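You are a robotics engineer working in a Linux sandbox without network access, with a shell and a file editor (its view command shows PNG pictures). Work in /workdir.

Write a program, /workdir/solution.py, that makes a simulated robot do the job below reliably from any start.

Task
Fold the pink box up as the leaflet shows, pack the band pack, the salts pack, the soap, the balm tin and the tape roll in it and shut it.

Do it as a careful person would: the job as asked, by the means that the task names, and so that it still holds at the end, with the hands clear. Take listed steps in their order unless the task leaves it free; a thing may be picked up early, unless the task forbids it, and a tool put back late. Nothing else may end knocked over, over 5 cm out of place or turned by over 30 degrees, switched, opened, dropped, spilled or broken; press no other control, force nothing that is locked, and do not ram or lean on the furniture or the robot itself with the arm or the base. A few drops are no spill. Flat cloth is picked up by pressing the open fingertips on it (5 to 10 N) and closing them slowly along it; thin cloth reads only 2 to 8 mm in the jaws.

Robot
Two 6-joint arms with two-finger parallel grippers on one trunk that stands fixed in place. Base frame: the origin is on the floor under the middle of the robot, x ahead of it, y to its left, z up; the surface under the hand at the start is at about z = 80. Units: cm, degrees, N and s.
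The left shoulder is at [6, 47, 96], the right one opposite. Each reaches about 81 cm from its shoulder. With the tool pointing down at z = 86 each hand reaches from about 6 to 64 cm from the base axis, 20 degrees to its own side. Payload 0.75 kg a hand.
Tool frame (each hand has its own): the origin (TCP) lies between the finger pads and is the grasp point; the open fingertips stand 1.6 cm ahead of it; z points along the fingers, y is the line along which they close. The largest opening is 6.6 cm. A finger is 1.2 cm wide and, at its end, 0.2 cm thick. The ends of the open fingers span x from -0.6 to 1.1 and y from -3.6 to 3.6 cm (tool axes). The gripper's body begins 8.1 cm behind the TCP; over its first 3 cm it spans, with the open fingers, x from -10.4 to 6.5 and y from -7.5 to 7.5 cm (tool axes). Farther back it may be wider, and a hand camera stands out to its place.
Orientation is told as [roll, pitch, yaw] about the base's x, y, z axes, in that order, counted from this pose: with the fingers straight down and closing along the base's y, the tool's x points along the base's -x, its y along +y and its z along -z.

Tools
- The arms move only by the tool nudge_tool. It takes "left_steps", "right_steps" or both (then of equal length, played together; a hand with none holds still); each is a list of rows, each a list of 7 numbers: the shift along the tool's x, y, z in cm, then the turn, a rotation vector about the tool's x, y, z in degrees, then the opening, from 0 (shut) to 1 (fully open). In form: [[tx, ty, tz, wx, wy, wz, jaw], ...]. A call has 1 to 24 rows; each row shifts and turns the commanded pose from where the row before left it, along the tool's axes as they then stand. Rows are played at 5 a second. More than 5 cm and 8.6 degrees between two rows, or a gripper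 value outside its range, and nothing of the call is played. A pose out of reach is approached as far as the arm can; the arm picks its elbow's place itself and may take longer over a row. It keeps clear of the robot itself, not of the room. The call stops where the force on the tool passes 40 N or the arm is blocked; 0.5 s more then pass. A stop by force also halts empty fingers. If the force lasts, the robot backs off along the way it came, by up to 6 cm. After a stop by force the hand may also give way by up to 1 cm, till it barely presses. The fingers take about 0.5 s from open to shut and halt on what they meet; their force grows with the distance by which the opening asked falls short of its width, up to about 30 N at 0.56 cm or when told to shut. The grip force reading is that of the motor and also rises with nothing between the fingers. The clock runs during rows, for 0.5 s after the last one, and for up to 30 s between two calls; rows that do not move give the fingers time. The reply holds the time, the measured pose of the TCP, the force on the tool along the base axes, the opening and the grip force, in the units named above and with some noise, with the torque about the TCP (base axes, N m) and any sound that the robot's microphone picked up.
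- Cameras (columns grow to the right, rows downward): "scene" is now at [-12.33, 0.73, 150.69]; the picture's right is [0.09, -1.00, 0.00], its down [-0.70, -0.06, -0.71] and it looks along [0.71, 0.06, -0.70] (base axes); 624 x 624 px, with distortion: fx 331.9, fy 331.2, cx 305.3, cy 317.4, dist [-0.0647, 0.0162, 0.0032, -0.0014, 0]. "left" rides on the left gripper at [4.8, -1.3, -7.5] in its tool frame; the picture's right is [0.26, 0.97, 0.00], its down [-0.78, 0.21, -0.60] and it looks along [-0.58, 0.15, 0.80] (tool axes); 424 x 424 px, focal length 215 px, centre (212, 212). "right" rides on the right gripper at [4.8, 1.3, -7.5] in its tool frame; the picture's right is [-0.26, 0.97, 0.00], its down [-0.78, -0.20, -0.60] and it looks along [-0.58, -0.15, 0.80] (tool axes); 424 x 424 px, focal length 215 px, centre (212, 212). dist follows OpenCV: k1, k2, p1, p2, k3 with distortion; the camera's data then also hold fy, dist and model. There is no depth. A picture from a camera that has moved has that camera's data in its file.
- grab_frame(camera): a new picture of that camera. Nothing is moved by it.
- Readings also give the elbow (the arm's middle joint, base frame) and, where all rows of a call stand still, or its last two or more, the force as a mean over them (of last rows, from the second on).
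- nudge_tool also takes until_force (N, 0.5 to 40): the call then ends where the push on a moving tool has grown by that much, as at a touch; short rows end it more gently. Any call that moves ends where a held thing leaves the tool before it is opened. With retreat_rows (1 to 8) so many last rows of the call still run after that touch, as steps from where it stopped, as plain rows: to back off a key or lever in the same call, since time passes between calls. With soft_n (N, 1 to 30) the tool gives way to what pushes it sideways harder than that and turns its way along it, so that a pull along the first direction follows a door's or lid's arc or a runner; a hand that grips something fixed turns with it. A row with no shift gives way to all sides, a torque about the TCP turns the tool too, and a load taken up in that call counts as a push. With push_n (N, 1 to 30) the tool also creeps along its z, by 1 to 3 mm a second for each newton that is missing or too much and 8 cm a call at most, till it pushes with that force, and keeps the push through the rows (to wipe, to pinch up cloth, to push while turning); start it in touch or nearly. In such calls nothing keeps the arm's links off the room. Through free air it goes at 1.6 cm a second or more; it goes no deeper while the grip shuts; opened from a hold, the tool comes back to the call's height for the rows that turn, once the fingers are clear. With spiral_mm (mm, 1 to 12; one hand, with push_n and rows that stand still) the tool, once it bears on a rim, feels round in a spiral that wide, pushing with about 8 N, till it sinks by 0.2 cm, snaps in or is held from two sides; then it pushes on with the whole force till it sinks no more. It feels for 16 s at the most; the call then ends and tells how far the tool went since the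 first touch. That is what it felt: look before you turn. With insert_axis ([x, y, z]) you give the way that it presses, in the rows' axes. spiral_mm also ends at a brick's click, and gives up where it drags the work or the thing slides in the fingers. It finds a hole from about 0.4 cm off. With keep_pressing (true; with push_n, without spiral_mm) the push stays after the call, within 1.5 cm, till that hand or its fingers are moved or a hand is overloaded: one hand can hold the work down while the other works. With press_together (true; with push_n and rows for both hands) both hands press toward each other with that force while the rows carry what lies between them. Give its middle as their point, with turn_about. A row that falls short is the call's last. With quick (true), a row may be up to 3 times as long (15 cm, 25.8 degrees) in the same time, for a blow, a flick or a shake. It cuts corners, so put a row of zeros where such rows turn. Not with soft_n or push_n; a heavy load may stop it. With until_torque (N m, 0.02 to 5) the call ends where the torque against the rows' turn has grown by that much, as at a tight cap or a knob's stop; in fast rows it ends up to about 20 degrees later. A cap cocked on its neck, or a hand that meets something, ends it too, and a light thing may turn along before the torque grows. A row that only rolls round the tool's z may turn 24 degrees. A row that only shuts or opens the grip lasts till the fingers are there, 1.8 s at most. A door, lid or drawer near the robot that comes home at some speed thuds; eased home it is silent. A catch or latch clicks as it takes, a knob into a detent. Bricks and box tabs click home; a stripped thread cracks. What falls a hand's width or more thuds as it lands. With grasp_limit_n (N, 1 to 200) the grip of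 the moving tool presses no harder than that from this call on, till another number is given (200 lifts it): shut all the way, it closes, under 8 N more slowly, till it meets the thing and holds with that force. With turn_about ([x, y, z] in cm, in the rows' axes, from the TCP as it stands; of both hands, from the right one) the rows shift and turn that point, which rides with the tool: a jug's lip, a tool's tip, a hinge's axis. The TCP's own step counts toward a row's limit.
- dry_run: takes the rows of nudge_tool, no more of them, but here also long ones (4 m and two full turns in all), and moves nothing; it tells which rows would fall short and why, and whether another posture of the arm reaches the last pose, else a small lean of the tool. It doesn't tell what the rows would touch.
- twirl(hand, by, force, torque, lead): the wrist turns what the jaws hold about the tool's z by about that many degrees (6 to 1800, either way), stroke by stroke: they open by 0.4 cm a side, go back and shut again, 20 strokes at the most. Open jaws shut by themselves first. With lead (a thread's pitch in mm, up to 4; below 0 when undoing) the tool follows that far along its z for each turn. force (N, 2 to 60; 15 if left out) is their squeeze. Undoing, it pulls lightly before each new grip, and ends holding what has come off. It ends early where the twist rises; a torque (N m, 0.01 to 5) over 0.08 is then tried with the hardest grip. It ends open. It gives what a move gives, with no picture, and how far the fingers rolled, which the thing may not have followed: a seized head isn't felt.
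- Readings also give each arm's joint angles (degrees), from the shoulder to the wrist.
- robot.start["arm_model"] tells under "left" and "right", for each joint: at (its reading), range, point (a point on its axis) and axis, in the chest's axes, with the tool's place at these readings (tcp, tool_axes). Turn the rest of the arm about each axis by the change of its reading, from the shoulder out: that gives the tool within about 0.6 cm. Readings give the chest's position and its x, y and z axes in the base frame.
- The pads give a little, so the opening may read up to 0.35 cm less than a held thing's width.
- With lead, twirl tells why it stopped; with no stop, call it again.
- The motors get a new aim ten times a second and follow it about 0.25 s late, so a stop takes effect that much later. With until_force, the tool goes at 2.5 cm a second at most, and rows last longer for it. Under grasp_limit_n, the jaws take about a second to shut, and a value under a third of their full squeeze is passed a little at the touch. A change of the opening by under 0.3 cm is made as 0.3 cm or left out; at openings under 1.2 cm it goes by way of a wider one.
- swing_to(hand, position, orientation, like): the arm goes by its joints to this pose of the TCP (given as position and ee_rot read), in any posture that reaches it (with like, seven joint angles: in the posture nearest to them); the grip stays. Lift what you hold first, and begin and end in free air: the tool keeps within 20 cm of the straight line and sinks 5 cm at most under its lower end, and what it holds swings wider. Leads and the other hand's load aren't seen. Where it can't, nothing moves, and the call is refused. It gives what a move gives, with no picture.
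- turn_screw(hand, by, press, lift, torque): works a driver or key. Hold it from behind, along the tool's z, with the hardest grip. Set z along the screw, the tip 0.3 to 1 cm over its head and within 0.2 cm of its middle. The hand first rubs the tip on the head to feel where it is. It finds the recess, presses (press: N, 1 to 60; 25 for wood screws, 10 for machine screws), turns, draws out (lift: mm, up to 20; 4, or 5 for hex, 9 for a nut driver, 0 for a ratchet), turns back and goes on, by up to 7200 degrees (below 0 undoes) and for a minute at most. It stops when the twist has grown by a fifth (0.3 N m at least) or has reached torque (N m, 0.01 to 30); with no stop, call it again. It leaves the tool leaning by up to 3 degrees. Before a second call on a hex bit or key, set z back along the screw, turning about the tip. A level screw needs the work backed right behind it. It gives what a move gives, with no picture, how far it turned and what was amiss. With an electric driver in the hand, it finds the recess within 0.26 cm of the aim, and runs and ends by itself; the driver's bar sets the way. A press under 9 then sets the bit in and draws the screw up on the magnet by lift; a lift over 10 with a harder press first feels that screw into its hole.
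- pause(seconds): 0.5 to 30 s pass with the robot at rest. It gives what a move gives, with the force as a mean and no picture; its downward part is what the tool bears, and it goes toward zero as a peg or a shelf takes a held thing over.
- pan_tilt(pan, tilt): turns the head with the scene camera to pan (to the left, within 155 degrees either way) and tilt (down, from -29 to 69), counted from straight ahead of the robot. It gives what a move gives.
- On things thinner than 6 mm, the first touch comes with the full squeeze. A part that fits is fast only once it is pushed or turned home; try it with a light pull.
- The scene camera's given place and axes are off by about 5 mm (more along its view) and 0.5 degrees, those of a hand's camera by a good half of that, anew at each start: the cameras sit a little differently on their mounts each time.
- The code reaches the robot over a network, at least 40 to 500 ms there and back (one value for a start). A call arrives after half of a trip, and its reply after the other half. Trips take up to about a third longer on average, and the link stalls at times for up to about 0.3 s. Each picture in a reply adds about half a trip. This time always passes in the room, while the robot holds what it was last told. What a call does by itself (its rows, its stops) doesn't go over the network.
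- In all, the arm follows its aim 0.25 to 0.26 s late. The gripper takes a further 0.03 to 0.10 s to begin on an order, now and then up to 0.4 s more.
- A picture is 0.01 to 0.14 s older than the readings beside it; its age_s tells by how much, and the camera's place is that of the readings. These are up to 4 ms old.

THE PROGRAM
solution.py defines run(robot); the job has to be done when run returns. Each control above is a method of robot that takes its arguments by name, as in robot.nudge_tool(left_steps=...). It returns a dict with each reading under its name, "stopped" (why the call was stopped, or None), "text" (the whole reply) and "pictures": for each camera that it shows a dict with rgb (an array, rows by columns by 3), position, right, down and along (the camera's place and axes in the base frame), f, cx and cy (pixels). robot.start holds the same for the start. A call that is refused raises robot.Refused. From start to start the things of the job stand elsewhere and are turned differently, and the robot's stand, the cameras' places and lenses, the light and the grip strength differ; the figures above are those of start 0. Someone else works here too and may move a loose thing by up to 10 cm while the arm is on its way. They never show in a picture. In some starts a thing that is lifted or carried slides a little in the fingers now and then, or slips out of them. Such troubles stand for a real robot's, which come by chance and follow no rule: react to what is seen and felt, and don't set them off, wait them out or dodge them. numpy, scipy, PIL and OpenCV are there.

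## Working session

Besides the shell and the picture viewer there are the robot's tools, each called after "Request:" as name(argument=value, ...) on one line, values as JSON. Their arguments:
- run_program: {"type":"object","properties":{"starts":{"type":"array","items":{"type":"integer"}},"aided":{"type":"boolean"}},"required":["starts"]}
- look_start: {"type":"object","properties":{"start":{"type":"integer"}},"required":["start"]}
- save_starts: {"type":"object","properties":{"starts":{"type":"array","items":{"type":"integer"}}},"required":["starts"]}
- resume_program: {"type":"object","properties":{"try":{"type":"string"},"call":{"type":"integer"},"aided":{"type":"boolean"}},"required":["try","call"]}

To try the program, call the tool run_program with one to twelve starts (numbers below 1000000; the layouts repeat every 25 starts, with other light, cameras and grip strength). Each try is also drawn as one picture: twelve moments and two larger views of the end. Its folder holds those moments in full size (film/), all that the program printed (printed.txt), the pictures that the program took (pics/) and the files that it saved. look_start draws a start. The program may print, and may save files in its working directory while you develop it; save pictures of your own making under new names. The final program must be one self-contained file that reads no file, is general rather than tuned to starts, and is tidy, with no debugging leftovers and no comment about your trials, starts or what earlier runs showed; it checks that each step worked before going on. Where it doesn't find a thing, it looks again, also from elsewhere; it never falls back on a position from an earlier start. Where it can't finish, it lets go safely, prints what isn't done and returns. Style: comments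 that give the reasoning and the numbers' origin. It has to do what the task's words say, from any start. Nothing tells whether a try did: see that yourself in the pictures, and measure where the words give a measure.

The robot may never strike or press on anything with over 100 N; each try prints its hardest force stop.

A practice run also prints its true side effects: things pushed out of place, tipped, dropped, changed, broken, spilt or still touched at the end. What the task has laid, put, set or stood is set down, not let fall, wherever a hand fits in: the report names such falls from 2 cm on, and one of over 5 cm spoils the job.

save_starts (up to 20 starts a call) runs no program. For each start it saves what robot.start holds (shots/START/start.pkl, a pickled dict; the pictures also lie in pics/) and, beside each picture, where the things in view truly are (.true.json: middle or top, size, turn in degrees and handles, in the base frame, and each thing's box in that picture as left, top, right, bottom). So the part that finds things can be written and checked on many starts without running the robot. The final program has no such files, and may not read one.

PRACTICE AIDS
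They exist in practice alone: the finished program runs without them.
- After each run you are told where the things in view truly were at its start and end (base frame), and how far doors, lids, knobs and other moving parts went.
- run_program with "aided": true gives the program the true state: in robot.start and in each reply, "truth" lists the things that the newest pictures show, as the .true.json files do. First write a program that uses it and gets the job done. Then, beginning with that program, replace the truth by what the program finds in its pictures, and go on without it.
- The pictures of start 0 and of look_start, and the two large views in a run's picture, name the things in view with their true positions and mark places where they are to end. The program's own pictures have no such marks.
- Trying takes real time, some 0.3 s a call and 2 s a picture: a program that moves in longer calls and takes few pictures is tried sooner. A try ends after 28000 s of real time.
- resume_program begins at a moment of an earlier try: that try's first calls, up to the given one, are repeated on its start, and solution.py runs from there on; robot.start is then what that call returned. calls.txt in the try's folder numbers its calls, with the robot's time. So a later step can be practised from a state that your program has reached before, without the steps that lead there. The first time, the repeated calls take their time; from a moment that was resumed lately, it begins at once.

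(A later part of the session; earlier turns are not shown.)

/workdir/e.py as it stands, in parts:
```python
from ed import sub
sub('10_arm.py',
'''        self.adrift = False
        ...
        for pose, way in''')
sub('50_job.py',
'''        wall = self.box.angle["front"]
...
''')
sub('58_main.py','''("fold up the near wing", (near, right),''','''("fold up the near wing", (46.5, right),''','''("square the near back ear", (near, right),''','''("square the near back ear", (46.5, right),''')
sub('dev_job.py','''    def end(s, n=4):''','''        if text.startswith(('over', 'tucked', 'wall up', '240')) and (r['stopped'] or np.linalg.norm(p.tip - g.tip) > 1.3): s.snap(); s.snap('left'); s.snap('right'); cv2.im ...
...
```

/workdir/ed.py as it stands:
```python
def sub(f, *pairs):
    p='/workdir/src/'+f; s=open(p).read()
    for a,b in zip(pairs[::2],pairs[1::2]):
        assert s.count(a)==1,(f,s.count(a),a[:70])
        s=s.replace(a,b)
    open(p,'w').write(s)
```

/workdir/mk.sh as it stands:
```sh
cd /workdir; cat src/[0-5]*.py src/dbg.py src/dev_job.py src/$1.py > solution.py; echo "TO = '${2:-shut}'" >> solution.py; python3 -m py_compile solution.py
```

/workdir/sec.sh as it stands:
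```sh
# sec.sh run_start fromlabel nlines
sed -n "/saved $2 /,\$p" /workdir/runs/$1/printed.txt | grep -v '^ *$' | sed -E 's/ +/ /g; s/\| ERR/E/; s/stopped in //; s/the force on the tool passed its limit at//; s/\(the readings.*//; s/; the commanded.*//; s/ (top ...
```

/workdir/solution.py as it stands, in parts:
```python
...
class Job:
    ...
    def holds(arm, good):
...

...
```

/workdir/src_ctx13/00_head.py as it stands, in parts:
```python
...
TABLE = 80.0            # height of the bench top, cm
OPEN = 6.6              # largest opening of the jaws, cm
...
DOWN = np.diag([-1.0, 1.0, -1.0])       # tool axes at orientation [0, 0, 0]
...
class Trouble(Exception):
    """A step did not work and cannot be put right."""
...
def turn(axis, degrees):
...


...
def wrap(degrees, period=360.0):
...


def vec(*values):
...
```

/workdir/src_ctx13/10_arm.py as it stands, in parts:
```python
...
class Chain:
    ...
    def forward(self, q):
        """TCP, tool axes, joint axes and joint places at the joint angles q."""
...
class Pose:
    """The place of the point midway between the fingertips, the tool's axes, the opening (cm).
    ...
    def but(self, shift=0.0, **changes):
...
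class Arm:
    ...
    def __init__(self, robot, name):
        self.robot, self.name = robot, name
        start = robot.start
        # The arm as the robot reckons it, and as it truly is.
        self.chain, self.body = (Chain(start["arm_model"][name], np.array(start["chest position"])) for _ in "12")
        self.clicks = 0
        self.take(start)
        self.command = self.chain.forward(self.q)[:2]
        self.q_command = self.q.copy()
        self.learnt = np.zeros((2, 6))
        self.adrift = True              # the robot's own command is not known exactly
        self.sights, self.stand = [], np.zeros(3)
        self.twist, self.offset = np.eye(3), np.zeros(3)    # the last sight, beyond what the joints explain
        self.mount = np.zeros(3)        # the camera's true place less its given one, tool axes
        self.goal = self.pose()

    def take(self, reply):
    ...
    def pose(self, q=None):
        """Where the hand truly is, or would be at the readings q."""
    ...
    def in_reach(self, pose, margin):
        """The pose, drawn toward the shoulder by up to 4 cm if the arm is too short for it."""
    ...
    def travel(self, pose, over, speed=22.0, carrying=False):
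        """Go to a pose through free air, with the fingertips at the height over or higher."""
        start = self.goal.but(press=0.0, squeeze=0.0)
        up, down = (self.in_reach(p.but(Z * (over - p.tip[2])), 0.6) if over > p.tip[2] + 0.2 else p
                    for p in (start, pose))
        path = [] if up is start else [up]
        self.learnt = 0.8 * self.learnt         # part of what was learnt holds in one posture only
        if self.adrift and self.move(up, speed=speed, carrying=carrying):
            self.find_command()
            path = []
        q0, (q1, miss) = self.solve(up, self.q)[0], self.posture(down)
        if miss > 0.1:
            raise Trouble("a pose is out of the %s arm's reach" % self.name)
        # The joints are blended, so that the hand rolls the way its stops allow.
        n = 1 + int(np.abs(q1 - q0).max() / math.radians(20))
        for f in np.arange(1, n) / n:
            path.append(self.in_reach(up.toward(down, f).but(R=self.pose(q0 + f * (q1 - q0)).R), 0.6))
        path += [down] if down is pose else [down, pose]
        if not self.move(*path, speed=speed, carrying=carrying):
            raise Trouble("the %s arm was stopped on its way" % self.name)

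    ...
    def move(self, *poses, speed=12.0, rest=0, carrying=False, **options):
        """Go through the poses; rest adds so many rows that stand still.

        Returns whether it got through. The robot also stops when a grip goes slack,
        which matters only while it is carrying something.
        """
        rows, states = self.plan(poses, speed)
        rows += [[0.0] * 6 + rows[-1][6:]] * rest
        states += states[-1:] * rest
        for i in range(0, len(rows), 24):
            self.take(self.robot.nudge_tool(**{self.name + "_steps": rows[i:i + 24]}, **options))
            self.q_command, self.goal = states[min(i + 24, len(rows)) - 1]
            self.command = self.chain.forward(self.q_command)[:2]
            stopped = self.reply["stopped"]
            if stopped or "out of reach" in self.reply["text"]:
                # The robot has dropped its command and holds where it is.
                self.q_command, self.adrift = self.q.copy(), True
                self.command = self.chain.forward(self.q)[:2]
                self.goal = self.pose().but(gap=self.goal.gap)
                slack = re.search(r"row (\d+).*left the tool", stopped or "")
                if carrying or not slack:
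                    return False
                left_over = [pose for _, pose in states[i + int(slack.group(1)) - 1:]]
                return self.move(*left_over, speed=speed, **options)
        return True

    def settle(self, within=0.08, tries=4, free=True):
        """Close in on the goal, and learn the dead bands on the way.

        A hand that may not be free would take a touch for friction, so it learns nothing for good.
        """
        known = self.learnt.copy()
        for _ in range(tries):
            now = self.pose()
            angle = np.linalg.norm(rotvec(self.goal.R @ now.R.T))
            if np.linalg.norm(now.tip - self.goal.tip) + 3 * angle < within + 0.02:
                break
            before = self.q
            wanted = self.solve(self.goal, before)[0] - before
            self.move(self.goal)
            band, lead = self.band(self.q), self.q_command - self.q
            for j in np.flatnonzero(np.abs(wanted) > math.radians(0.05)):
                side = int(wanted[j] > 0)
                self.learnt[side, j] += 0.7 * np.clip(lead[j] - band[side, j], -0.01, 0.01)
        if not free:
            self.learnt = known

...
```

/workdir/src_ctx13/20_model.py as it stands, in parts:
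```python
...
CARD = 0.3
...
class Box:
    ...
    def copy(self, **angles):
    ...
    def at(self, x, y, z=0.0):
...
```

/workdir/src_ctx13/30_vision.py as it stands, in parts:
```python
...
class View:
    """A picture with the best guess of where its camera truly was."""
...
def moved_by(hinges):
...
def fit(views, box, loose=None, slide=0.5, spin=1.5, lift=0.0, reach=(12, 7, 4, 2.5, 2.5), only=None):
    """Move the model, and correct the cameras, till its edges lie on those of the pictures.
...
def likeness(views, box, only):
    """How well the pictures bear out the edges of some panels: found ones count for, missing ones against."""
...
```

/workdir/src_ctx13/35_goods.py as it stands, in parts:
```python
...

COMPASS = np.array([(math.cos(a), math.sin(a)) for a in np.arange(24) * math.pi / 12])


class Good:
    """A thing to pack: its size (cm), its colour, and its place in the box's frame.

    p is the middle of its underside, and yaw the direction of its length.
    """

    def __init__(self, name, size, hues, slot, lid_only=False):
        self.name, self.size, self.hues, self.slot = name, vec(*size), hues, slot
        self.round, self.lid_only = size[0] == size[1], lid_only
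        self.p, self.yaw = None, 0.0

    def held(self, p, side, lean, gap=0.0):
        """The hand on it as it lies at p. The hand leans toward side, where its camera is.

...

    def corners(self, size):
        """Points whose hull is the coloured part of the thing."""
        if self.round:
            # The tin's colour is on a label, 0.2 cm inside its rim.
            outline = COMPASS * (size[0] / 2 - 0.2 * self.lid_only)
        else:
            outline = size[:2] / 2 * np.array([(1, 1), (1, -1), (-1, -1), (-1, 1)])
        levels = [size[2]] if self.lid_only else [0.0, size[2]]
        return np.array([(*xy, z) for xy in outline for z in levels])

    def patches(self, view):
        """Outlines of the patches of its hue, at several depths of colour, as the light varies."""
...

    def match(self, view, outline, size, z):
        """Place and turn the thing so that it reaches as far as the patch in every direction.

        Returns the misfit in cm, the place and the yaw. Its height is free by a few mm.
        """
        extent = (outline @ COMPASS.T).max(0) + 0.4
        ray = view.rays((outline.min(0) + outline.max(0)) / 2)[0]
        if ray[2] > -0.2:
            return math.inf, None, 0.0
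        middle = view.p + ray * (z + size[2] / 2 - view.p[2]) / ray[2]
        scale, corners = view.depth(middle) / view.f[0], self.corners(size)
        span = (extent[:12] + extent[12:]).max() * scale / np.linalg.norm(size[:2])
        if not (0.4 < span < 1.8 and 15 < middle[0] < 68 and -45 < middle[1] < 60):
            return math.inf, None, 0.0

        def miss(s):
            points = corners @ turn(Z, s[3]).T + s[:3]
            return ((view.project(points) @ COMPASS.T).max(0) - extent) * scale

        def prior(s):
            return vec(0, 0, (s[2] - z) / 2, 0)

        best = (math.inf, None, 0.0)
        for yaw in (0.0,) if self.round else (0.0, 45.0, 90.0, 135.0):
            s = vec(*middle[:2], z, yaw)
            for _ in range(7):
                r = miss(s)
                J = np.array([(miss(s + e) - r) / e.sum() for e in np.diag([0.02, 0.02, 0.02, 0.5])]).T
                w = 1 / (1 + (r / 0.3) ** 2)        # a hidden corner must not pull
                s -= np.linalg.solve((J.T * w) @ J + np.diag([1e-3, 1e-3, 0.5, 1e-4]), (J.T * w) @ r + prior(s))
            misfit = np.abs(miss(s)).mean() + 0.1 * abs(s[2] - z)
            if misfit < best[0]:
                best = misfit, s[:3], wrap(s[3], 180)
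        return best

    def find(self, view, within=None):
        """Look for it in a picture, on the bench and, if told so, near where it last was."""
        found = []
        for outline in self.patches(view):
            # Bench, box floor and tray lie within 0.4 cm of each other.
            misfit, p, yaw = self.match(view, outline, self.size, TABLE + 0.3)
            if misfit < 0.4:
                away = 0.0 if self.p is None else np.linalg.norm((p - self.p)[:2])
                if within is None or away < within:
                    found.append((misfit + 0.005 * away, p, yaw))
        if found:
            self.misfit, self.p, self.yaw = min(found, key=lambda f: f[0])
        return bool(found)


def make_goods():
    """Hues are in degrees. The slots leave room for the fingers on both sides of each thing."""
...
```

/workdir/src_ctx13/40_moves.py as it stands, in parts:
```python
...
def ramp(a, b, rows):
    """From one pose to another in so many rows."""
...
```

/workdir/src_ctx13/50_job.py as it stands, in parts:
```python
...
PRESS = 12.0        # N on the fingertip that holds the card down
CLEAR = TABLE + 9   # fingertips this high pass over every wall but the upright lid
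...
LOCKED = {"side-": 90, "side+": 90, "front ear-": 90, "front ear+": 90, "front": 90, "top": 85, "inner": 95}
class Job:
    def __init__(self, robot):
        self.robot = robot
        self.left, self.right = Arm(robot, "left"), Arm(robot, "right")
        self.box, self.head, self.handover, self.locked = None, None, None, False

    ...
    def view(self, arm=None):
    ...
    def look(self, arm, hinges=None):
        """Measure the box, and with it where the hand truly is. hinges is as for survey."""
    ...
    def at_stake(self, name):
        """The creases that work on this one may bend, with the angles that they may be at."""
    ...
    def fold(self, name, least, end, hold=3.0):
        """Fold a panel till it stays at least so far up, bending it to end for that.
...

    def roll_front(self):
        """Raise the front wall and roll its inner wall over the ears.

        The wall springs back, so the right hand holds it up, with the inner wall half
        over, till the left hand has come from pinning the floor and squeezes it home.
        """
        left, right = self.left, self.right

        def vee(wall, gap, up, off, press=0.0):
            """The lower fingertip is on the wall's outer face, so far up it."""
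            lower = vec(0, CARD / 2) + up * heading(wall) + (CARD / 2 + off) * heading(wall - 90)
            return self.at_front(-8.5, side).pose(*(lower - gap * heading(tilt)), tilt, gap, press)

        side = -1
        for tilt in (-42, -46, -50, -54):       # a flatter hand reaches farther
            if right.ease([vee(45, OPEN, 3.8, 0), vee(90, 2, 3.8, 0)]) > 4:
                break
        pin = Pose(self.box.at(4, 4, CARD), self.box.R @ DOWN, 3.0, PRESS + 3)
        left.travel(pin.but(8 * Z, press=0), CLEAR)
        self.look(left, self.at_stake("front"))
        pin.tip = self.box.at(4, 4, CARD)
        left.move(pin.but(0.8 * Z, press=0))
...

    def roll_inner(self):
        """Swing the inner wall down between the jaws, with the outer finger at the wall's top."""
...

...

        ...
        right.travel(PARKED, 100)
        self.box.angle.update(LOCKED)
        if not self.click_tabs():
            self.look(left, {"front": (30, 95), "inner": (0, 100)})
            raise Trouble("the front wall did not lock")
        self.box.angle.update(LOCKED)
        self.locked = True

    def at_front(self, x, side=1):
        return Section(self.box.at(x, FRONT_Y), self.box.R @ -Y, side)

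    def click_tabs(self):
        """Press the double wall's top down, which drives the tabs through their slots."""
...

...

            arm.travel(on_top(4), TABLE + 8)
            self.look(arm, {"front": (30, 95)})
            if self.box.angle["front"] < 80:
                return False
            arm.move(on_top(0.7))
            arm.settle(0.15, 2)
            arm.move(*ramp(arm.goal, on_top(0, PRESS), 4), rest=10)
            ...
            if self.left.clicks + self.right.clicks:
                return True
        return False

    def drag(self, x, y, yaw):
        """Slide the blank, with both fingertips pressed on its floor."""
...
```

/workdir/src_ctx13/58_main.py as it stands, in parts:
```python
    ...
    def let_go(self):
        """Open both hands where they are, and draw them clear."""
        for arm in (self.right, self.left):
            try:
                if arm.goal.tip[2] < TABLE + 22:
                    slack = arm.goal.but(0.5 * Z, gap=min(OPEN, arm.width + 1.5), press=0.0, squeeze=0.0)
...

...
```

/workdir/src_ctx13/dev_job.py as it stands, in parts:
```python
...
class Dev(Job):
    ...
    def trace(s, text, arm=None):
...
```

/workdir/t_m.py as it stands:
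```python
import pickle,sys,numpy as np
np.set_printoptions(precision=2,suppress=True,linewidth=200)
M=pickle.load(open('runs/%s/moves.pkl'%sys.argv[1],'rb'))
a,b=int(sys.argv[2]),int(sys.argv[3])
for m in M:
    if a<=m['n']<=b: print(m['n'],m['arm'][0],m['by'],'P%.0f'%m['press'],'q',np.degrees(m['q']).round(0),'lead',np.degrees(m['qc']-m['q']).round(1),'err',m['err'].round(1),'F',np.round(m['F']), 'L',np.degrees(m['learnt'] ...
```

```bash
cd /workdir && python3 - <<'E'
from ed import sub
sub('10_arm.py',
'''        self.robot, self.name = robot, name
''','''        self.robot, self.name, self.other = robot, name, None
''',
'''        self.learnt = 0.8 * self.learnt         # part of what was learnt holds in one posture only
''','''        # Friction acts alike both ways: a lead that does not must be an error of the command.
        self.adrift |= np.abs(self.learnt.mean(0)).max() > math.radians(0.65)
        self.learnt = 0.8 * self.learnt         # part of what was learnt holds in one posture only
''',
'''                # The robot has dropped its command and holds where it is.
                self.q_command, self.adrift = self.q.copy(), True
                self.command = self.chain.forward(self.q)[:2]
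                self.goal = self.pose().but(gap=self.goal.gap)
                slack''','''                self.halt(self.reply)
                if stopped:
                    # A stop halts both arms, so the other one has to take up its push again.
                    holding = self.other.goal
                    self.other.halt(self.reply)
                    if holding.press:
                        self.other.move(*ramp(self.other.goal, holding, 2))
                slack''',
'''    def settle(self''','''    def halt(self, reply):
        """The robot has dropped its command and holds where it is."""
        self.take(reply)
        self.q_command, self.adrift = self.q.copy(), True
        self.command = self.chain.forward(self.q)[:2]
        self.goal = self.pose().but(gap=self.goal.gap)

    def settle(self''')
s=open('src/50_job.py').read()
a=s.index("        pin = Pose(self.box.at(4, 4, CARD)"); b=s.index("    def roll_inner")
s=s[:a]+'''        self.pin_floor(-5.5, 3.5)       # in line with the push, or the box would swing round the pin
        # Behind its bent top, the wall looks some degrees flatter than it is.
        wall = min(self.box.angle["front"] + 4, 60)
        if not right.sights:
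            # The first sight is taken from where the whole box shows.
            facing = self.box.R @ turn(Z, 70) @ turn(Y, -15) @ DOWN
            right.travel(right.in_reach(Pose(self.box.at(-7, -16, 11), facing, OPEN), 2), TABLE + 11)
            self.look(right)
        right.travel(vee(wall, OPEN, 9.5, 2.6), TABLE + 8)
        self.look(right)
        right.move(vee(wall, 3.7, 6.5, 0.7))
        right.settle(0.2, 3)
        done = right.move(vee(wall, 3.7, 4.3, 0.5), speed=4)
        for _ in range(3):
            # The upper fingertip keeps the inner wall well above the ears: on them, it would
            # drag them along. The push bends the hand down by about half a centimetre.
            push = [vee(a, 3.7, 4.3, -0.4 * (a > 85)) for a in np.linspace(wall, 90, 6)]
            done = done and right.move(*push, speed=4, rest=2)
            wall = self.follow_front()
            self.trace("wall up %d" % wall, right)
            if wall > 83 or not done:
                break
        if not done or wall < 76 or right.width > right.goal.gap + 0.7:
            raise Trouble("the front wall would not come up")
        for gap, up in ((2.8, 3.7), (2.8, 3.0), (2.8, 2.3)):
            right.move(vee(90, gap, up, -0.3, 3 * (up < 3.5)), speed=2, rest=2)
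        self.trace("half over", right)
        self.roll_inner()

    def pin_floor(self, x, y):
        arm = self.left
        arm.travel(Pose(self.box.at(x, y, 8), self.box.R @ DOWN, 3.0), CLEAR)
        for press in (PRESS + 3, PRESS, PRESS - 3):
            self.look(arm, self.at_stake("front"))
            pin = Pose(self.box.at(x, y, CARD), self.box.R @ DOWN, 3.0, press)
            arm.move(pin.but(0.8 * Z, press=0))
            arm.settle(0.15, 2)
            if arm.move(*ramp(arm.goal, pin, 3)):
                return
            arm.move(pin.but(8 * Z, press=0))
        raise Trouble("the floor could not be pinned")

    def follow_front(self):
        """Where the box has slid to and how far its front wall is up, seen with the head alone."""
        scene, wall = self.view(), moved_by(["front"])
        self.box = fit([scene], self.box, slide=2, spin=4, reach=(10, 6, 3, 2, 2), only=~wall)
        # The inner wall lies about level on the ears, however far the front wall has come.
        guesses = [self.box.copy(front=a, top=total - a, inner=0) for a in range(51, 97, 3) for total in (160, 170, 180)]
        return max(guesses, key=lambda box: likeness([scene], box, wall)).angle["front"]

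'''+s[b:]
s=s.replace('''        for gap, up in ((2.8, 3.7), (2.8, 3.0), (2.8, 2.3)):
            right.move(vee(90, gap, up, -0.3, 3 * (up < 3.5)), speed=2, rest=2)
''','''        for up, press in ((3.7, 0), (3.0, 3), (2.3, 3)):
            right.move(vee(90, 2.8, up, -0.3, press), speed=2, rest=2)
''')
open('src/50_job.py','w').write(s)
sub('50_job.py',
'''        self.box, self.head, self.handover''','''        self.left.other, self.right.other = self.right, self.left
        self.box, self.head, self.handover''',
'''        self.box.angle.update(LOCKED)
        if not self.click_tabs():
            self.look(left, {"front": (30, 95), "inner": (0, 100)})
            raise Trouble("the front wall did not lock")
        self.box.angle.update(LOCKED)
        self.locked = True
''','''        sprung = dict(self.box.angle, top=85, inner=15)
        self.box.angle.update(LOCKED)
        try:
            self.locked = self.click_tabs()
        finally:
            self.box.angle.update(LOCKED if self.locked else sprung)
        if not self.locked:
            raise Trouble("the front wall did not lock")
''')
E
grep -n "misfit" src/*.py | grep -v "^src/35" | head; sed -n '/def click_tabs/,/def drag/p' src/50_job.py | head -5
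```

```text
src/55_pack.py:46:        self.trace("found %s %s %.0f m%.2f side %.0f lean %d" % (good.name, good.p, good.yaw, good.misfit, side, lean), arm)
    def click_tabs(self):
        """Press the double wall's top down, which drives the tabs through their slots."""
        arm = self.left
        for attempt in range(3):
            if attempt:
```

```bash
cd /workdir && python3 - <<'E'
from ed import sub
s=open('src/50_job.py').read()
a=s.index("    def follow_front"); b=s.index("    def roll_inner")
s=s[:a]+'''    def likeliest_front(self, guesses):
        """Which of some angles the front wall's creases are at, seen with the head alone."""
        scene, wall = self.view(), moved_by(["front"])
        self.box = fit([scene], self.box, slide=2, spin=4, reach=(10, 6, 3, 2, 2), only=~wall)
        return max(guesses, key=lambda angles: likeness([scene], self.box.copy(**angles), wall))

'''+s[b:]
a=s.index("        sprung = dict(self.box.angle"); b=s.index("    def at_front")
s=s[:a]+'''        # Without a click the wall may stand on its tabs, or have sprung back.
        sprung = [dict(front=a, top=85, inner=15) for a in range(10, 75, 4)]
        angles = LOCKED if left.clicks + right.clicks else self.likeliest_front([LOCKED] + sprung)
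        self.box.angle.update(angles)
        if angles is not LOCKED:
            raise Trouble("the front wall has sprung back")

    def roll_front(self):
        if self.box.angle["inner"] < 60:
            if self.box.angle["front"] < 30:
                self.fold("front", 38, 88)
            self.raise_front()
            self.roll_inner()
        self.click_tabs()
        self.box.angle.update(LOCKED)
        self.locked = True

'''+s[b:]
open('src/50_job.py','w').write(s)
sub('50_job.py',
'''    def roll_front(self):
        """Raise the front wall and roll its inner wall over the ears.
''','''    def raise_front(self):
        """Raise the front wall and lay its inner wall over the ears.
''',
'''            wall = self.follow_front()
''','''            # The inner wall lies about level, however far the front wall has come.
            wall = self.likeliest_front([dict(front=a, top=level - a, inner=0) for a in range(51, 97, 3)
                                         for level in (160, 170, 180)])["front"]
''',
'''            self.look(arm, {"front": (30, 95)})
            if self.box.angle["front"] < 80:
                return False
''','''            self.look(arm, {"front": (30, 95)})
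            if self.box.angle["front"] < 80:
                self.box.angle.update(top=85, inner=15)
                break
''',
'''                return True
        return False

    def drag''','''                return
        raise Trouble("the front wall did not lock")

    def drag''')

# goods on edge
sub('35_goods.py',
'''    p is the middle of its underside, and yaw the direction of its length.
    """
''','''    p is the middle of its underside, and yaw the direction of its length. A thing that
    has fallen may stand on edge: stance tells which of its sizes is then its length, its
    width and its height.
    """
''',
'''        self.name, self.size, self.hues, self.slot = name, vec(*size), hues, slot
        self.round, self.lid_only = size[0] == size[1], lid_only
        self.p, self.yaw = None, 0.0
''','''        self.name, self.flat_size, self.hues, self.slot = name, vec(*size), hues, slot
        self.disc, self.lid_only = size[0] == size[1], lid_only
        self.p, self.yaw, self.stance = None, 0.0, FLAT

    @property
    def size(self):
        return self.flat_size[self.stance]

    @property
    def round(self):
        return self.disc and self.stance is FLAT
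''',
'''    def corners(self, size):
        """Points whose hull is the coloured part of the thing."""
        if self.round:
''','''    def corners(self, stance):
        """Points whose hull is the coloured part of the thing."""
        size = self.flat_size
        if self.disc:
''',
'''        levels = [size[2]] if self.lid_only else [0.0, size[2]]
        return np.array([(*xy, z) for xy in outline for z in levels])
''','''        points = np.array([(*xy, s * size[2] / 2) for xy in outline for s in (1, -1)[:2 - self.lid_only]])
        return points[:, stance] + size[stance[2]] / 2 * Z
''',
'''    def match(self, view, outline, size, z):
''','''    def match(self, view, outline, stance, z):
''',
'''        extent = (outline @ COMPASS.T).max(0) + 0.4
''','''        size, extent = self.flat_size[stance], (outline @ COMPASS.T).max(0) + 0.4
''',
'''self.corners(size)
        span = (extent[:12] + extent[12:]).max() * scale / np.linalg.norm(size[:2])
''','''self.corners(stance)
        span = (extent[:12] + extent[12:]).max() * scale / np.linalg.norm(self.flat_size[:2])
''',
'''        for yaw in (0.0,) if self.round else (0.0, 45.0, 90.0, 135.0):
''','''        period = 360 if self.lid_only else 180
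        for yaw in (0.0,) if self.disc and stance is FLAT else range(0, period, 45):
''',
'''wrap(s[3], 180)''','''wrap(s[3], period)''',
'''        found = []
        for outline in self.patches(view):
            # Bench, box floor and tray lie within 0.4 cm of each other.
            misfit, p, yaw = self.match(view, outline, self.size, TABLE + 0.3)
            if misfit < 0.4:
                away = 0.0 if self.p is None else np.linalg.norm((p - self.p)[:2])
                if within is None or away < within:
                    found.append((misfit + 0.005 * away, p, yaw))
        if found:
            self.misfit, self.p, self.yaw = min(found, key=lambda f: f[0])
''','''        found, outlines = [], list(self.patches(view))
        for stance in (FLAT, ON_SIDE, ON_END)[:3 - self.disc]:
            # Only a thing that has been handled can be on edge, and it has to look clearly so.
            doubt = 0.0 if stance is FLAT else 0.08
            if doubt and (not self.handled or any(f[0] < doubt + 0.03 for f in found)):
                break
            for outline in outlines:
                # Bench, box floor and tray lie within 0.4 cm of each other.
                misfit, p, yaw = self.match(view, outline, stance, TABLE + 0.3)
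                if misfit + doubt < 0.4:
                    away = 0.0 if self.p is None else np.linalg.norm((p - self.p)[:2])
                    if within is None or away < within:
                        found.append((misfit + doubt + 0.005 * away, p, yaw, stance))
        if found:
            self.misfit, self.p, self.yaw, self.stance = min(found, key=lambda f: f[0])
''',
'''self.p, self.yaw, self.stance = None, 0.0, FLAT''','''self.p, self.yaw, self.stance, self.handled = None, 0.0, FLAT, False''',
'''np.arange(24) * math.pi / 12])
''','''np.arange(24) * math.pi / 12])
FLAT, ON_SIDE, ON_END = [0, 1, 2], [0, 2, 1], [1, 2, 0]
''')
E
cat > t_g2.py <<'E'
exec(open('dev.py').read())
import os
def load(f):
    d=json.load(open(f[:-4]+'.json')); d['rgb']=cv2.imread(f)[...,::-1].copy(); return d
for f in ['841_scene','843_left','854_left','993_left','822_left','805_right','794_scene']:
    p=load('runs/081_start118/pics/%s.png'%f)
    v=View(p); v.arm='scene' not in f
    g=make_goods()[4]; g.handled=True
    if v.arm and 'left' in f: g.p=vec(35,4,80)
    t=time.time(); ok=g.find(v); print(f,ok,g.p,round(g.yaw),g.stance,round(g.misfit,2),round(time.time()-t,2))
E
python3 t_g2.py
```

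```text
841_scene True [35.11  3.94 80.08] -6 [0, 1, 2] 0.38 0.06
843_left True [34.51  3.54 79.93] -90 [0, 2, 1] 0.17 0.05
854_left True [34.54  3.73 79.89] -63 [0, 2, 1] 0.18 0.05
993_left True [34.56  3.77 79.95] -62 [0, 2, 1] 0.17 0.07
822_left True [35.96  1.4  80.16] 11 [0, 1, 2] 0.1 0.02
805_right True [ 45.56 -23.1   80.47] 54 [0, 1, 2] 0.09 0.02
794_scene True [ 45.34 -23.84  80.31] -6 [0, 1, 2] 0.09 0.02
```

```bash
cd /workdir && python3 - <<'E'
import re,glob,numpy as np
slots=np.array([(-4.2,2.9),(-5.6,-2.7),(4.2,2.9),(.8,-2.7),(6.5,-2.7)])
D=[[] for _ in slots]
for f in glob.glob('runs/0[78][19]_*/printed.txt'):
    for m in re.finditer(r'packed (\w+) \[(.*?)\]',open(f).read()):
        p=np.array(m.group(2).split(),float); k=np.linalg.norm(slots-p[:2],axis=1).argmin(); D[k].append(np.r_[p[:2]-slots[k],p[2]])
for d in D:
    d=np.array(d); print(len(d),d.mean(0).round(2),d.min(0).round(2),d.max(0).round(2))
E
for s in 103 108 109 124; do echo == $s; sh sec.sh 081_start$s wing- 200 | grep -B3 -A8 'Trying to pack' | grep -E 'found|STOP|gripped|Trying' | cut -c1-90; done
```

```text
15 [ 0.1   0.19 -0.04] [-0.6  -0.2  -0.24] [0.96 0.7  0.17]
15 [0.1  0.14 0.19] [-0.65 -0.16 -0.06] [0.63 0.56 0.43]
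15 [0.14 0.1  0.09] [-0.32 -0.28 -0.07] [0.69 0.51 0.25]
15 [0.12 0.04 0.26] [-0.24 -0.43 -0.04] [0.59 0.63 0.36]
14 [ 0.16 -0.02  0.27] [-0.46 -0.34 -0.15] [0.59 0.39 0.5 ]
== 103
 gripped err [ 0.1 -0.1 0. ] w3.9/0.0 gf 6.6 F [ 3 -3 -1] [40.1, 26.8]
 STOP 640 row 6 (left hand): the held thing left the tool
Trying to pack the goods: the left arm was stopped on its way.
 found salts pack [40.87 5.53 80.34] 87 m0.04 side 90 lean 0 err [ 0.2 0.2 -0.2] w6.6/6.6 
 gripped err [-0.3 0. -0.3] w3.9/0.0 gf 7.7 F [ 6 -6 7] [40.1, 26.8]
 STOP 663 row 7 (left hand): the held thing left the tool
Trying to pack the goods: the left arm was stopped on its way.
 found salts pack [41.2 5.49 80.28] -89 m0.04 side 94 lean 0 err [ 0.1 0.1 -0.2] w6.6/6.6 
== 108
 gripped err [-0. 0.2 -0.2] w3.9/0.0 gf 6.1 F [8 9 0] [40.8, 22.1] 
Trying to pack the goods: the right arm was stopped on its way.
 found band pack [35.54 7.29 79.76] 70 m0.12 side 65 lean 0 err [-0. 0.3 -0.8] w6.6/6.6 gf
== 109
 gripped err [ 0.1 -0.7 1.4] w3.8/0.0 gf 3.4 F [-2 1 18] [39.7, 22.1]
Trying to pack the goods: the band pack slipped out.
 found band pack [31.77 0.9 80.3 ] 2 m0.02 side 183 lean 0 err [ 0.2 0.4 -1. ] w6.5/6.6 gf
 gripped err [0. 0.2 0.1] w3.9/0.0 gf 7.6 F [ 7 -14 1] [39.7, 22.1]
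== 124
 gripped err [0.4 0.4 0.5] w3.9/0.0 gf 6.9 F [14 13 0] [40.5, 22.1] backE+=95
Trying to pack the goods: the right arm was stopped on its way.
 found band pack [35.94 1.73 79.75] 71 m0.10 side 64 lean 0 err [-0.1 0.2 -0.8] w6.6/6.6 g
```

```bash
cd /workdir && for s in 108 124 109; do echo == $s; sh sec.sh 081_start$s wing- 200 | grep -B5 -A2 'Trying to pack' | cut -c1-120; done; grep -c REACH runs/081_*/printed.txt runs/079_*/printed.txt | grep -v ':0'; n=$(grep -m1 REACH runs/081_start108/printed.txt | awk '{print $2}'); python3 t_m.py 081_start108 $((n-6)) $((n+3)) | cut -c1-130 | sed -E 's/ +/ /g'
```

```text
== 108
 found band pack [ 40.02 -19.68 80.27] -0 m0.03 side -179 lean 10 err [ 0.4 0.3 -1.1] w6.4/6.6 gf 0.1 F [3 2 4] [40.8, 2
 around err [ 0. 0.2 -0.2] w5.8/5.8 gf 0.1 F [ 9 7 -3] [40.8, 22.1] 
 gripped err [-0. 0.2 -0.2] w3.9/0.0 gf 6.1 F [8 9 0] [40.8, 22.1] 
 down err [ 0.1 0.5 -0.4] w3.9/0.0 gf 7.1 F [ -9 -16 12] [40.8, 22.1]
 REACH 580
Trying to pack the goods: the right arm was stopped on its way.
 sync r
 seen band pack [35.76 7.52 80.01] 65 err [-0.1 -0.2 0. ] w6.6/6.6 gf 0.1 F [11 -5 2] [40.8, 22.1]
== 124
 found band pack [48.54 -9.32 80.21] -87 m0.03 side -87 lean 0 err [-0.1 0.8 -0.8] w6.4/6.6 gf 0.1 F [4 4 3] [40.5, 22.1
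 around err [0.4 0.4 0.5] w5.8/5.8 gf 0.0 F [14 12 -2] [40.5, 22.1] backE+=95
 gripped err [0.4 0.4 0.5] w3.9/0.0 gf 6.9 F [14 13 0] [40.5, 22.1] backE+=95
 down err [0.2 0.4 0.3] w3.9/0.0 gf 6.6 F [ -7 -11 9] [40.5, 22.1] backE+=95
 REACH 521
Trying to pack the goods: the right arm was stopped on its way.
 sync r
 seen band pack [36.26 1.86 80.01] 64 err [ 0.1 -0.1 0.2] w6.6/6.6 gf 0.1 F [ 9 -5 2] [40.5, 22.1] backE+=95
== 109
 seen tape roll [ 39.28 -10.14 80.35] 13 err [-0.2 -0.2 -0.2] w6.6/6.6 gf 0.1 F [-9 4 -3] [39.7, 22.1]
 found band pack [30.1 2.1 80.28] 2 m0.03 side 183 lean 0 err [ 0.1 0.2 -0.9] w6.6/6.6 gf 0.1 F [ 1 -2 3] [39.7, 22.1]
 around err [ 0.4 -0.4 1.3] w5.8/5.8 gf 1.6 F [ 0 3 27] [39.7, 22.1]
 gripped err [ 0.1 -0.7 1.4] w3.8/0.0 gf 3.4 F [-2 1 18] [39.7, 22.1]
look 544 l s218/243 h72/91 box [40.1 22.1] 0.3 ([0.4 0. ]) E top=-10 inner=10
Trying to pack the goods: the band pack slipped out.
 seen band pack [31.75 0.92 80.24] 3 err [-0.1 -0.4 0.3] w6.5/6.6 gf 0.0 F [ 0 0 -6] [39.7, 22.1]
 seen salts pack [29.4 -5.25 80.31] -6 err [-0.1 -0.4 0.3] w6.5/6.6 gf 0.0 F [ 0 0 -6] [39.7, 22.1]
runs/081_start108/printed.txt:1
runs/081_start124/printed.txt:1
runs/079_start112/printed.txt:4
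574 r put P0 q [59. 62. 33. 1. 78. -7.] lead [ 0.5 -3.1 7.3 0.6 -3.8 0.1] err [ 0.7 -0.2 -1.5] F [6. 8. 9.] L [-1. 0. 0. 
575 r settle P0 q [60. 61. 34. 1. 77. -6.] lead [ 0.6 -5.8 6.5 -0.3 -2.9 0.5] err [ 0.5 0.4 -0. ] F [10. 17. -2.] L [-1. 0. 
576 r put P0 q [60. 62. 35. 2. 76. -7.] lead [ 0.6 -1.9 6.9 -0. -3.6 0.3] err [ 0.1 0.5 -0.4] F [ -9. -16. 12.] L [-1. 0. 
577 r put P0 q [60. 61. 36. 1. 75. -6.] lead [ 0.6 -5.3 6. -0.2 -2.9 0.5] err [0.5 0.3 0.2] F [13. 24. -2.] L [-1. 0. 0. 
578 r put P0 q [59. 53. 33. 2. 85. -7.] lead [ 0.4 -6.1 6.6 -0. -3.4 0.5] err [0.7 0.6 1. ] F [-2. -4. -6.] L [-1. 0. 0. 
579 r grip P0 q [60. 52. 35. 0. 84. -6.] lead [ 0.6 -5.2 6.3 0.1 -3.1 0.4] err [0.6 0.3 0.6] F [14. 22. 3.] L [-1. 0. 0. 
580 r travel P0 q [60. 59. 15. 2. 98. -6.] lead [0. 0. 0. 0. 0. 0.] err [0. 0. 0.] F [-4. -5. 0.] L [-0.8 0. 0. 1. ]
581 r let_go P0 q [60. 55. 21. 2. 96. -6.] lead [ 0. -2.2 -0.3 0. -0.2 -0.2] err [-0.2 -0.5 0. ] F [-2. -1. -5.] L [-0.8 0. 
582 r let_go P0 q [ 59. 48. 20. 2. 103. -5.] lead [ 0.2 -1.7 -1. 0.3 0.4 0.1] err [-0.8 -1.9 1.1] F [10. 13. 4.] L [-0.
583 r grip P0 q [ 60. 51. 17. 2. 105. -6.] lead [ 0.1 -1.1 1.7 -0.3 -1.3 -0.4] err [-1.1 -1.5 -1.1] F [ -6. -10. -4.] L [-0
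```

```bash
cd /workdir && python3 - <<'E'
from ed import sub
sub('58_main.py',
'''        """Open both hands where they are, and draw them clear."""
        for arm in (self.right, self.left):
            try:
''','''        """Set down what the hands carry, open them and draw them clear."""
        for arm in (self.right, self.left):
            try:
                if any(good.handled and good.p is None and self.holds(arm, good) for good in self.goods):
                    arm.move(arm.goal.but(Z * (TABLE + 1.2 - arm.goal.tip[2])), speed=5, until_force=20)
''')
E
sh mk.sh x20; grep -n "good\b.*in self.goods\|self.goods" solution.py | head -20
```

```text
1176:        self.goods = make_goods()
1799:            for good in self.goods:
1804:            x, y, _ = np.array([good.p for good in self.goods]).T
1806:        for good in self.goods:
1811:        for good in self.goods:
1815:        for good in self.goods:
1931:        if any(good.find(view, within=5) for good in self.goods for view in views):
1951:                if any(good.handled and good.p is None and self.holds(arm, good) for good in self.goods):
```

Request:
run_program(starts=[114,115,116,117,119,120,122,104,105,111,118,102], aided=true)

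```text
start 114: the program ran to its end; ended at 1154 s after 671 calls; force stops 0; side effects: none; picture: runs/082_start114/film.png
truly, at the start (base frame, cm): pink box middle [48.3, 23.1, 80.1], turned -30.0 degrees; band pack middle [52.2, -5.7, 81.5], turned -87.0 degrees; pink box inside top [48.3, 23.2, 80.3], turned -30.0 degrees; salts pack middle [44.8, -5.5, 81.6], turned -94.0 degrees; soap middle [37.5, -5.5, 81.3], turned -88.0 degrees; balm tin middle [48.7, -15.5, 81.3], turned -90.0 degrees; tape roll middle [40.2, -15.4, 81.6], turned -90.0 degrees; dark goods tray middle [44.7, -10.3, 80.5], turned -90.0 degrees; pink box left front ear middle [31.1, 20.6, 80.1], turned to -0.0 degrees (shut 90.0, open 0.0); pink box inner wall middle [40.2, 9.1, 80.1], turned to -0.0 degrees (shut 90.0, open 0.0); pink box wall top middle [41.5, 11.5, 80.1], turned to -0.0 degrees (shut 90.0, open 0.0); pink box front wall middle [42.9, 13.9, 80.1], turned to -0.0 degrees (shut 90.0, open 0.0); pink box left side middle [36.5, 29.9, 80.1], turned to 0.0 degrees (shut 90.0, open 0.0); clear key middle [63.1, -18.5, 85.9], slid to -0.0 (shut 0.0, open 0.2); start key middle [63.1, -14.5, 85.9], slid to -0.0 (shut 0.0, open 0.2); add key middle [63.1, -10.5, 85.9], slid to -0.0 (shut 0.0, open 0.2)
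truly, at the end (base frame, cm): pink box middle [39.8, 23.5, 80.2], turned 1.0 degrees; band pack middle [52.2, -5.7, 81.5], turned -87.0 degrees; pink box inside top [39.8, 23.6, 80.3], turned 1.0 degrees; salts pack middle [44.8, -5.5, 81.6], turned -94.0 degrees; soap middle [37.5, -5.5, 81.3], turned -88.0 degrees; balm tin middle [48.7, -15.5, 81.3], turned -90.0 degrees; tape roll middle [40.2, -15.4, 81.6], turned -90.0 degrees; pink box wall top middle [40.0, 15.6, 85.0], turned to 94.9 degrees (shut 90.0, open 0.0); pink box front wall middle [40.0, 15.3, 82.6], turned to 89.5 degrees (shut 90.0, open 0.0); pink box inner wall middle [39.9, 16.0, 82.6], turned to 84.8 degrees (shut 90.0, open 0.0); pink box right side middle [50.9, 23.7, 82.6], turned to 89.8 degrees (shut 90.0, open 0.0); pink box left side middle [28.7, 23.2, 82.6], turned to 91.6 degrees (shut 90.0, open 0.0); pink box right back ear middle [48.1, 32.4, 82.6], turned to 71.3 degrees (shut 90.0, open 0.0); pink box left back ear middle [31.1, 31.9, 82.5], turned to 72.2 degrees (shut 90.0, open 0.0); pink box back wall middle [39.5, 34.1, 80.2], turned to -0.0 degrees (shut 90.0, open 0.0); dark goods tray middle [44.7, -10.3, 80.5], turned -90.0 degrees
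truly, parts that move: pink box left front ear turns from 90 (shut) to 0 (open) degrees: -0 at the start, -33.8 to 149.6 on the way, 89.6 at the end; pink box inner wall turns from 90 (shut) to 0 (open) degrees: -0 at the start, -0.9 to 105.7 on the way, 84.8 at the end; pink box wall top turns from 90 (shut) to 0 (open) degrees: -0 at the start, -0 to 145.4 on the way, 94.9 at the end; pink box front wall turns from 90 (shut) to 0 (open) degrees: -0 at the start, -0.1 to 90.5 on the way, 89.5 at the end; pink box left side turns from 90 (shut) to 0 (open) degrees: 0 at the start, 0 to 148 on the way, 91.6 at the end; clear key slides from 0 (shut) to 2 (open) mm: -0 at the start, -0 to -0 on the way, -0 at the end; start key slides from 0 (shut) to 2 (open) mm: -0 at the start, -0 to -0 on the way, -0 at the end; add key slides from 0 (shut) to 2 (open) mm: -0 at the start, -0 to -0 on the way, -0 at the end

start 115: the program ran to its end; ended at 1216 s after 695 calls; force stops 0; side effects: none; picture: runs/082_start115/film.png
truly, at the start (base frame, cm): pink box middle [45.1, 36.5, 80.1], turned -1.0 degrees; band pack middle [52.2, 6.0, 81.5], turned -85.0 degrees; pink box inside top [45.1, 36.7, 80.3], turned -1.0 degrees; salts pack middle [44.8, 6.0, 81.6], turned -92.0 degrees; soap middle [37.5, 5.7, 81.3], turned -86.0 degrees; balm tin middle [49.0, -3.9, 81.3], turned -88.0 degrees; tape roll middle [40.5, -4.1, 81.6], turned -88.0 degrees; dark goods tray middle [44.8, 1.2, 80.5], turned -88.0 degrees; start key middle [63.1, -4.5, 85.9], slid to -0.0 (shut 0.0, open 0.2); clear key middle [63.1, -8.5, 85.9], slid to -0.0 (shut 0.0, open 0.2); add key middle [63.1, -0.5, 85.9], slid to -0.0 (shut 0.0, open 0.2); pink box left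 front ear middle [31.3, 26.1, 80.1], turned to -0.0 degrees (shut 90.0, open 0.0); hold timer middle [62.5, -4.5, 82.9], turned -90.0 degrees; strap ring middle [59.7, -14.5, 80.2], turned 0.0 degrees; pink box inner wall middle [44.7, 20.4, 80.1], turned to -0.0 degrees (shut 90.0, open 0.0); pink box left side middle [31.5, 36.8, 80.1], turned to -0.0 degrees (shut 90.0, open 0.0)
truly, at the end (base frame, cm): pink box middle [39.3, 28.7, 80.2], turned 0.0 degrees; band pack middle [52.2, 6.0, 81.5], turned -85.0 degrees; pink box inside top [39.3, 28.9, 80.3], turned 0.0 degrees; salts pack middle [44.8, 6.0, 81.6], turned -92.0 degrees; soap middle [37.5, 5.7, 81.3], turned -86.0 degrees; balm tin middle [49.0, -3.9, 81.3], turned -88.0 degrees; tape roll middle [40.5, -4.1, 81.6], turned -88.0 degrees; pink box wall top middle [39.3, 20.9, 85.0], turned to 94.9 degrees (shut 90.0, open 0.0); pink box front wall middle [39.3, 20.5, 82.6], turned to 89.5 degrees (shut 90.0, open 0.0); pink box inner wall middle [39.3, 21.2, 82.6], turned to 84.3 degrees (shut 90.0, open 0.0); pink box left side middle [28.2, 28.8, 82.6], turned to 91.4 degrees (shut 90.0, open 0.0); pink box right side middle [50.4, 28.7, 82.6], turned to 89.8 degrees (shut 90.0, open 0.0); pink box right back ear middle [47.9, 37.4, 82.6], turned to 71.7 degrees (shut 90.0, open 0.0); pink box left back ear middle [30.9, 37.4, 82.5], turned to 72.3 degrees (shut 90.0, open 0.0); pink box back wall middle [39.3, 39.3, 80.2], turned to -0.0 degrees (shut 90.0, open 0.0); dark goods tray middle [44.8, 1.2, 80.5], turned -88.0 degrees
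truly, parts that move: start key slides from 0 (shut) to 2 (open) mm: -0 at the start, -0 to -0 on the way, -0 at the end; clear key slides from 0 (shut) to 2 (open) mm: -0 at the start, -0 to -0 on the way, -0 at the end; add key slides from 0 (shut) to 2 (open) mm: -0 at the start, -0 to -0 on the way, -0 at the end; pink box left front ear turns from 90 (shut) to 0 (open) degrees: -0 at the start, -39.9 to 140.5 on the way, 89.6 at the end; pink box inner wall turns from 90 (shut) to 0 (open) degrees: -0 at the start, -0.8 to 102.9 on the way, 84.3 at the end; pink box left side turns from 90 (shut) to 0 (open) degrees: -0 at the start, -0 to 149.5 on the way, 91.4 at the end; pink box front wall turns from 90 (shut) to 0 (open) degrees: -0 at the start, -0.3 to 90.6 on the way, 89.5 at the end; pink box wall top turns from 90 (shut) to 0 (open) degrees: -0 at the start, -0 to 146.5 on the way, 94.9 at the end

start 116: the program ran to its end; ended at 1241 s after 679 calls; force stops 0; side effects: none; picture: runs/082_start116/film.png
truly, at the start (base frame, cm): pink box middle [49.6, 24.3, 80.1], turned -3.0 degrees; band pack middle [48.5, -4.4, 81.5], turned -87.0 degrees; pink box inside top [49.6, 24.5, 80.3], turned -3.0 degrees; salts pack middle [41.1, -4.2, 81.6], turned -94.0 degrees; soap middle [33.8, -4.3, 81.3], turned -88.0 degrees; balm tin middle [45.0, -14.2, 81.3], turned -90.0 degrees; tape roll middle [36.5, -14.2, 81.6], turned -90.0 degrees; dark goods tray middle [41.0, -9.0, 80.5], turned -90.0 degrees; pink box left front ear middle [35.4, 14.3, 80.1], turned to -0.0 degrees (shut 90.0, open 0.0); add key middle [58.1, -10.5, 85.9], slid to -0.0 (shut 0.0, open 0.2); start key middle [58.1, -14.5, 85.9], slid to -0.0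 (shut 0.0, open 0.2); pink box left side middle [36.0, 25.0, 80.1], turned to 0.0 degrees (shut 90.0, open 0.0); clear key middle [58.1, -18.5, 85.9], slid to -0.0 (shut 0.0, open 0.2); hold timer middle [57.5, -14.5, 82.9], turned -90.0 degrees; pink box inner wall middle [48.7, 8.2, 80.1], turned to -0.0 degrees (shut 90.0, open 0.0); pink box front wall middle [49.0, 13.7, 80.1], turned to -0.0 degrees (shut 90.0, open 0.0)
truly, at the end (base frame, cm): pink box middle [39.1, 22.6, 80.2], turned 2.0 degrees; band pack middle [48.5, -4.4, 81.5], turned -87.0 degrees; pink box inside top [39.1, 22.7, 80.3], turned 2.0 degrees; salts pack middle [41.1, -4.2, 81.6], turned -94.0 degrees; soap middle [33.8, -4.3, 81.3], turned -88.0 degrees; balm tin middle [45.0, -14.2, 81.3], turned -90.0 degrees; tape roll middle [36.5, -14.2, 81.6], turned -90.0 degrees; pink box wall top middle [39.4, 14.7, 85.0], turned to 94.9 degrees (shut 90.0, open 0.0); pink box front wall middle [39.4, 14.4, 82.6], turned to 89.4 degrees (shut 90.0, open 0.0); pink box inner wall middle [39.3, 15.1, 82.6], turned to 84.4 degrees (shut 90.0, open 0.0); pink box right side middle [50.3, 22.9, 82.6], turned to 89.8 degrees (shut 90.0, open 0.0); pink box left side middle [28.0, 22.2, 82.6], turned to 90.5 degrees (shut 90.0, open 0.0); pink box left back ear middle [30.4, 30.9, 82.6], turned to 74.4 degrees (shut 90.0, open 0.0); pink box right back ear middle [47.4, 31.5, 82.6], turned to 71.5 degrees (shut 90.0, open 0.0); pink box back wall middle [38.8, 33.2, 80.1], turned to 0.0 degrees (shut 90.0, open 0.0); dark goods tray middle [41.0, -9.0, 80.5], turned -90.0 degrees
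truly, parts that move: pink box left front ear turns from 90 (shut) to 0 (open) degrees: -0 at the start, -45.4 to 149.8 on the way, 89.6 at the end; add key slides from 0 (shut) to 2 (open) mm: -0 at the start, -0 to -0 on the way, -0 at the end; start key slides from 0 (shut) to 2 (open) mm: -0 at the start, -0 to -0 on the way, -0 at the end; pink box left side turns from 90 (shut) to 0 (open) degrees: 0 at the start, 0 to 150.8 on the way, 90.5 at the end; clear key slides from 0 (shut) to 2 (open) mm: -0 at the start, -0 to -0 on the way, -0 at the end; pink box inner wall turns from 90 (shut) to 0 (open) degrees: -0 at the start, -1.2 to 108.3 on the way, 84.4 at the end; pink box front wall turns from 90 (shut) to 0 (open) degrees: -0 at the start, -0.1 to 90.6 on the way, 89.4 at the end; pink box wall top turns from 90 (shut) to 0 (open) degrees: -0 at the start, -0.1 to 147.8 on the way, 94.9 at the end

start 117: the program ran to its end; ended at 1385 s after 660 calls; force stops 2, the hardest at 40 N; side effects: none; picture: runs/082_start117/film.png
truly, at the start (base frame, cm): pink box middle [43.5, 21.1, 80.1], turned 21.0 degrees; band pack middle [48.0, -9.2, 81.5], turned -89.0 degrees; pink box inside top [43.4, 21.3, 80.3], turned 21.0 degrees; salts pack middle [40.6, -8.7, 81.6], turned -96.0 degrees; soap middle [33.3, -8.5, 81.3], turned -90.0 degrees; balm tin middle [44.1, -18.8, 81.3], turned -92.0 degrees; tape roll middle [35.6, -18.5, 81.6], turned -92.0 degrees; dark goods tray middle [40.3, -13.5, 80.5], turned -92.0 degrees; pink box left side middle [30.8, 16.2, 80.1], turned to 0.0 degrees (shut 90.0, open 0.0); pink box left front ear middle [34.6, 6.2, 80.1], turned to -0.0 degrees (shut 90.0, open 0.0); pink box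 left back ear middle [27.0, 26.1, 80.1], turned to 0.0 degrees (shut 90.0, open 0.0); pink box front wall middle [47.3, 11.2, 80.1], turned to -0.0 degrees (shut 90.0, open 0.0); add key middle [58.1, -15.5, 85.9], slid to -0.0 (shut 0.0, open 0.2); pink box wall top middle [48.3, 8.6, 80.1], turned to -0.0 degrees (shut 90.0, open 0.0); start key middle [58.1, -19.5, 85.9], slid to -0.0 (shut 0.0, open 0.2); pink box inner wall middle [49.3, 6.0, 80.1], turned to -0.0 degrees (shut 90.0, open 0.0)
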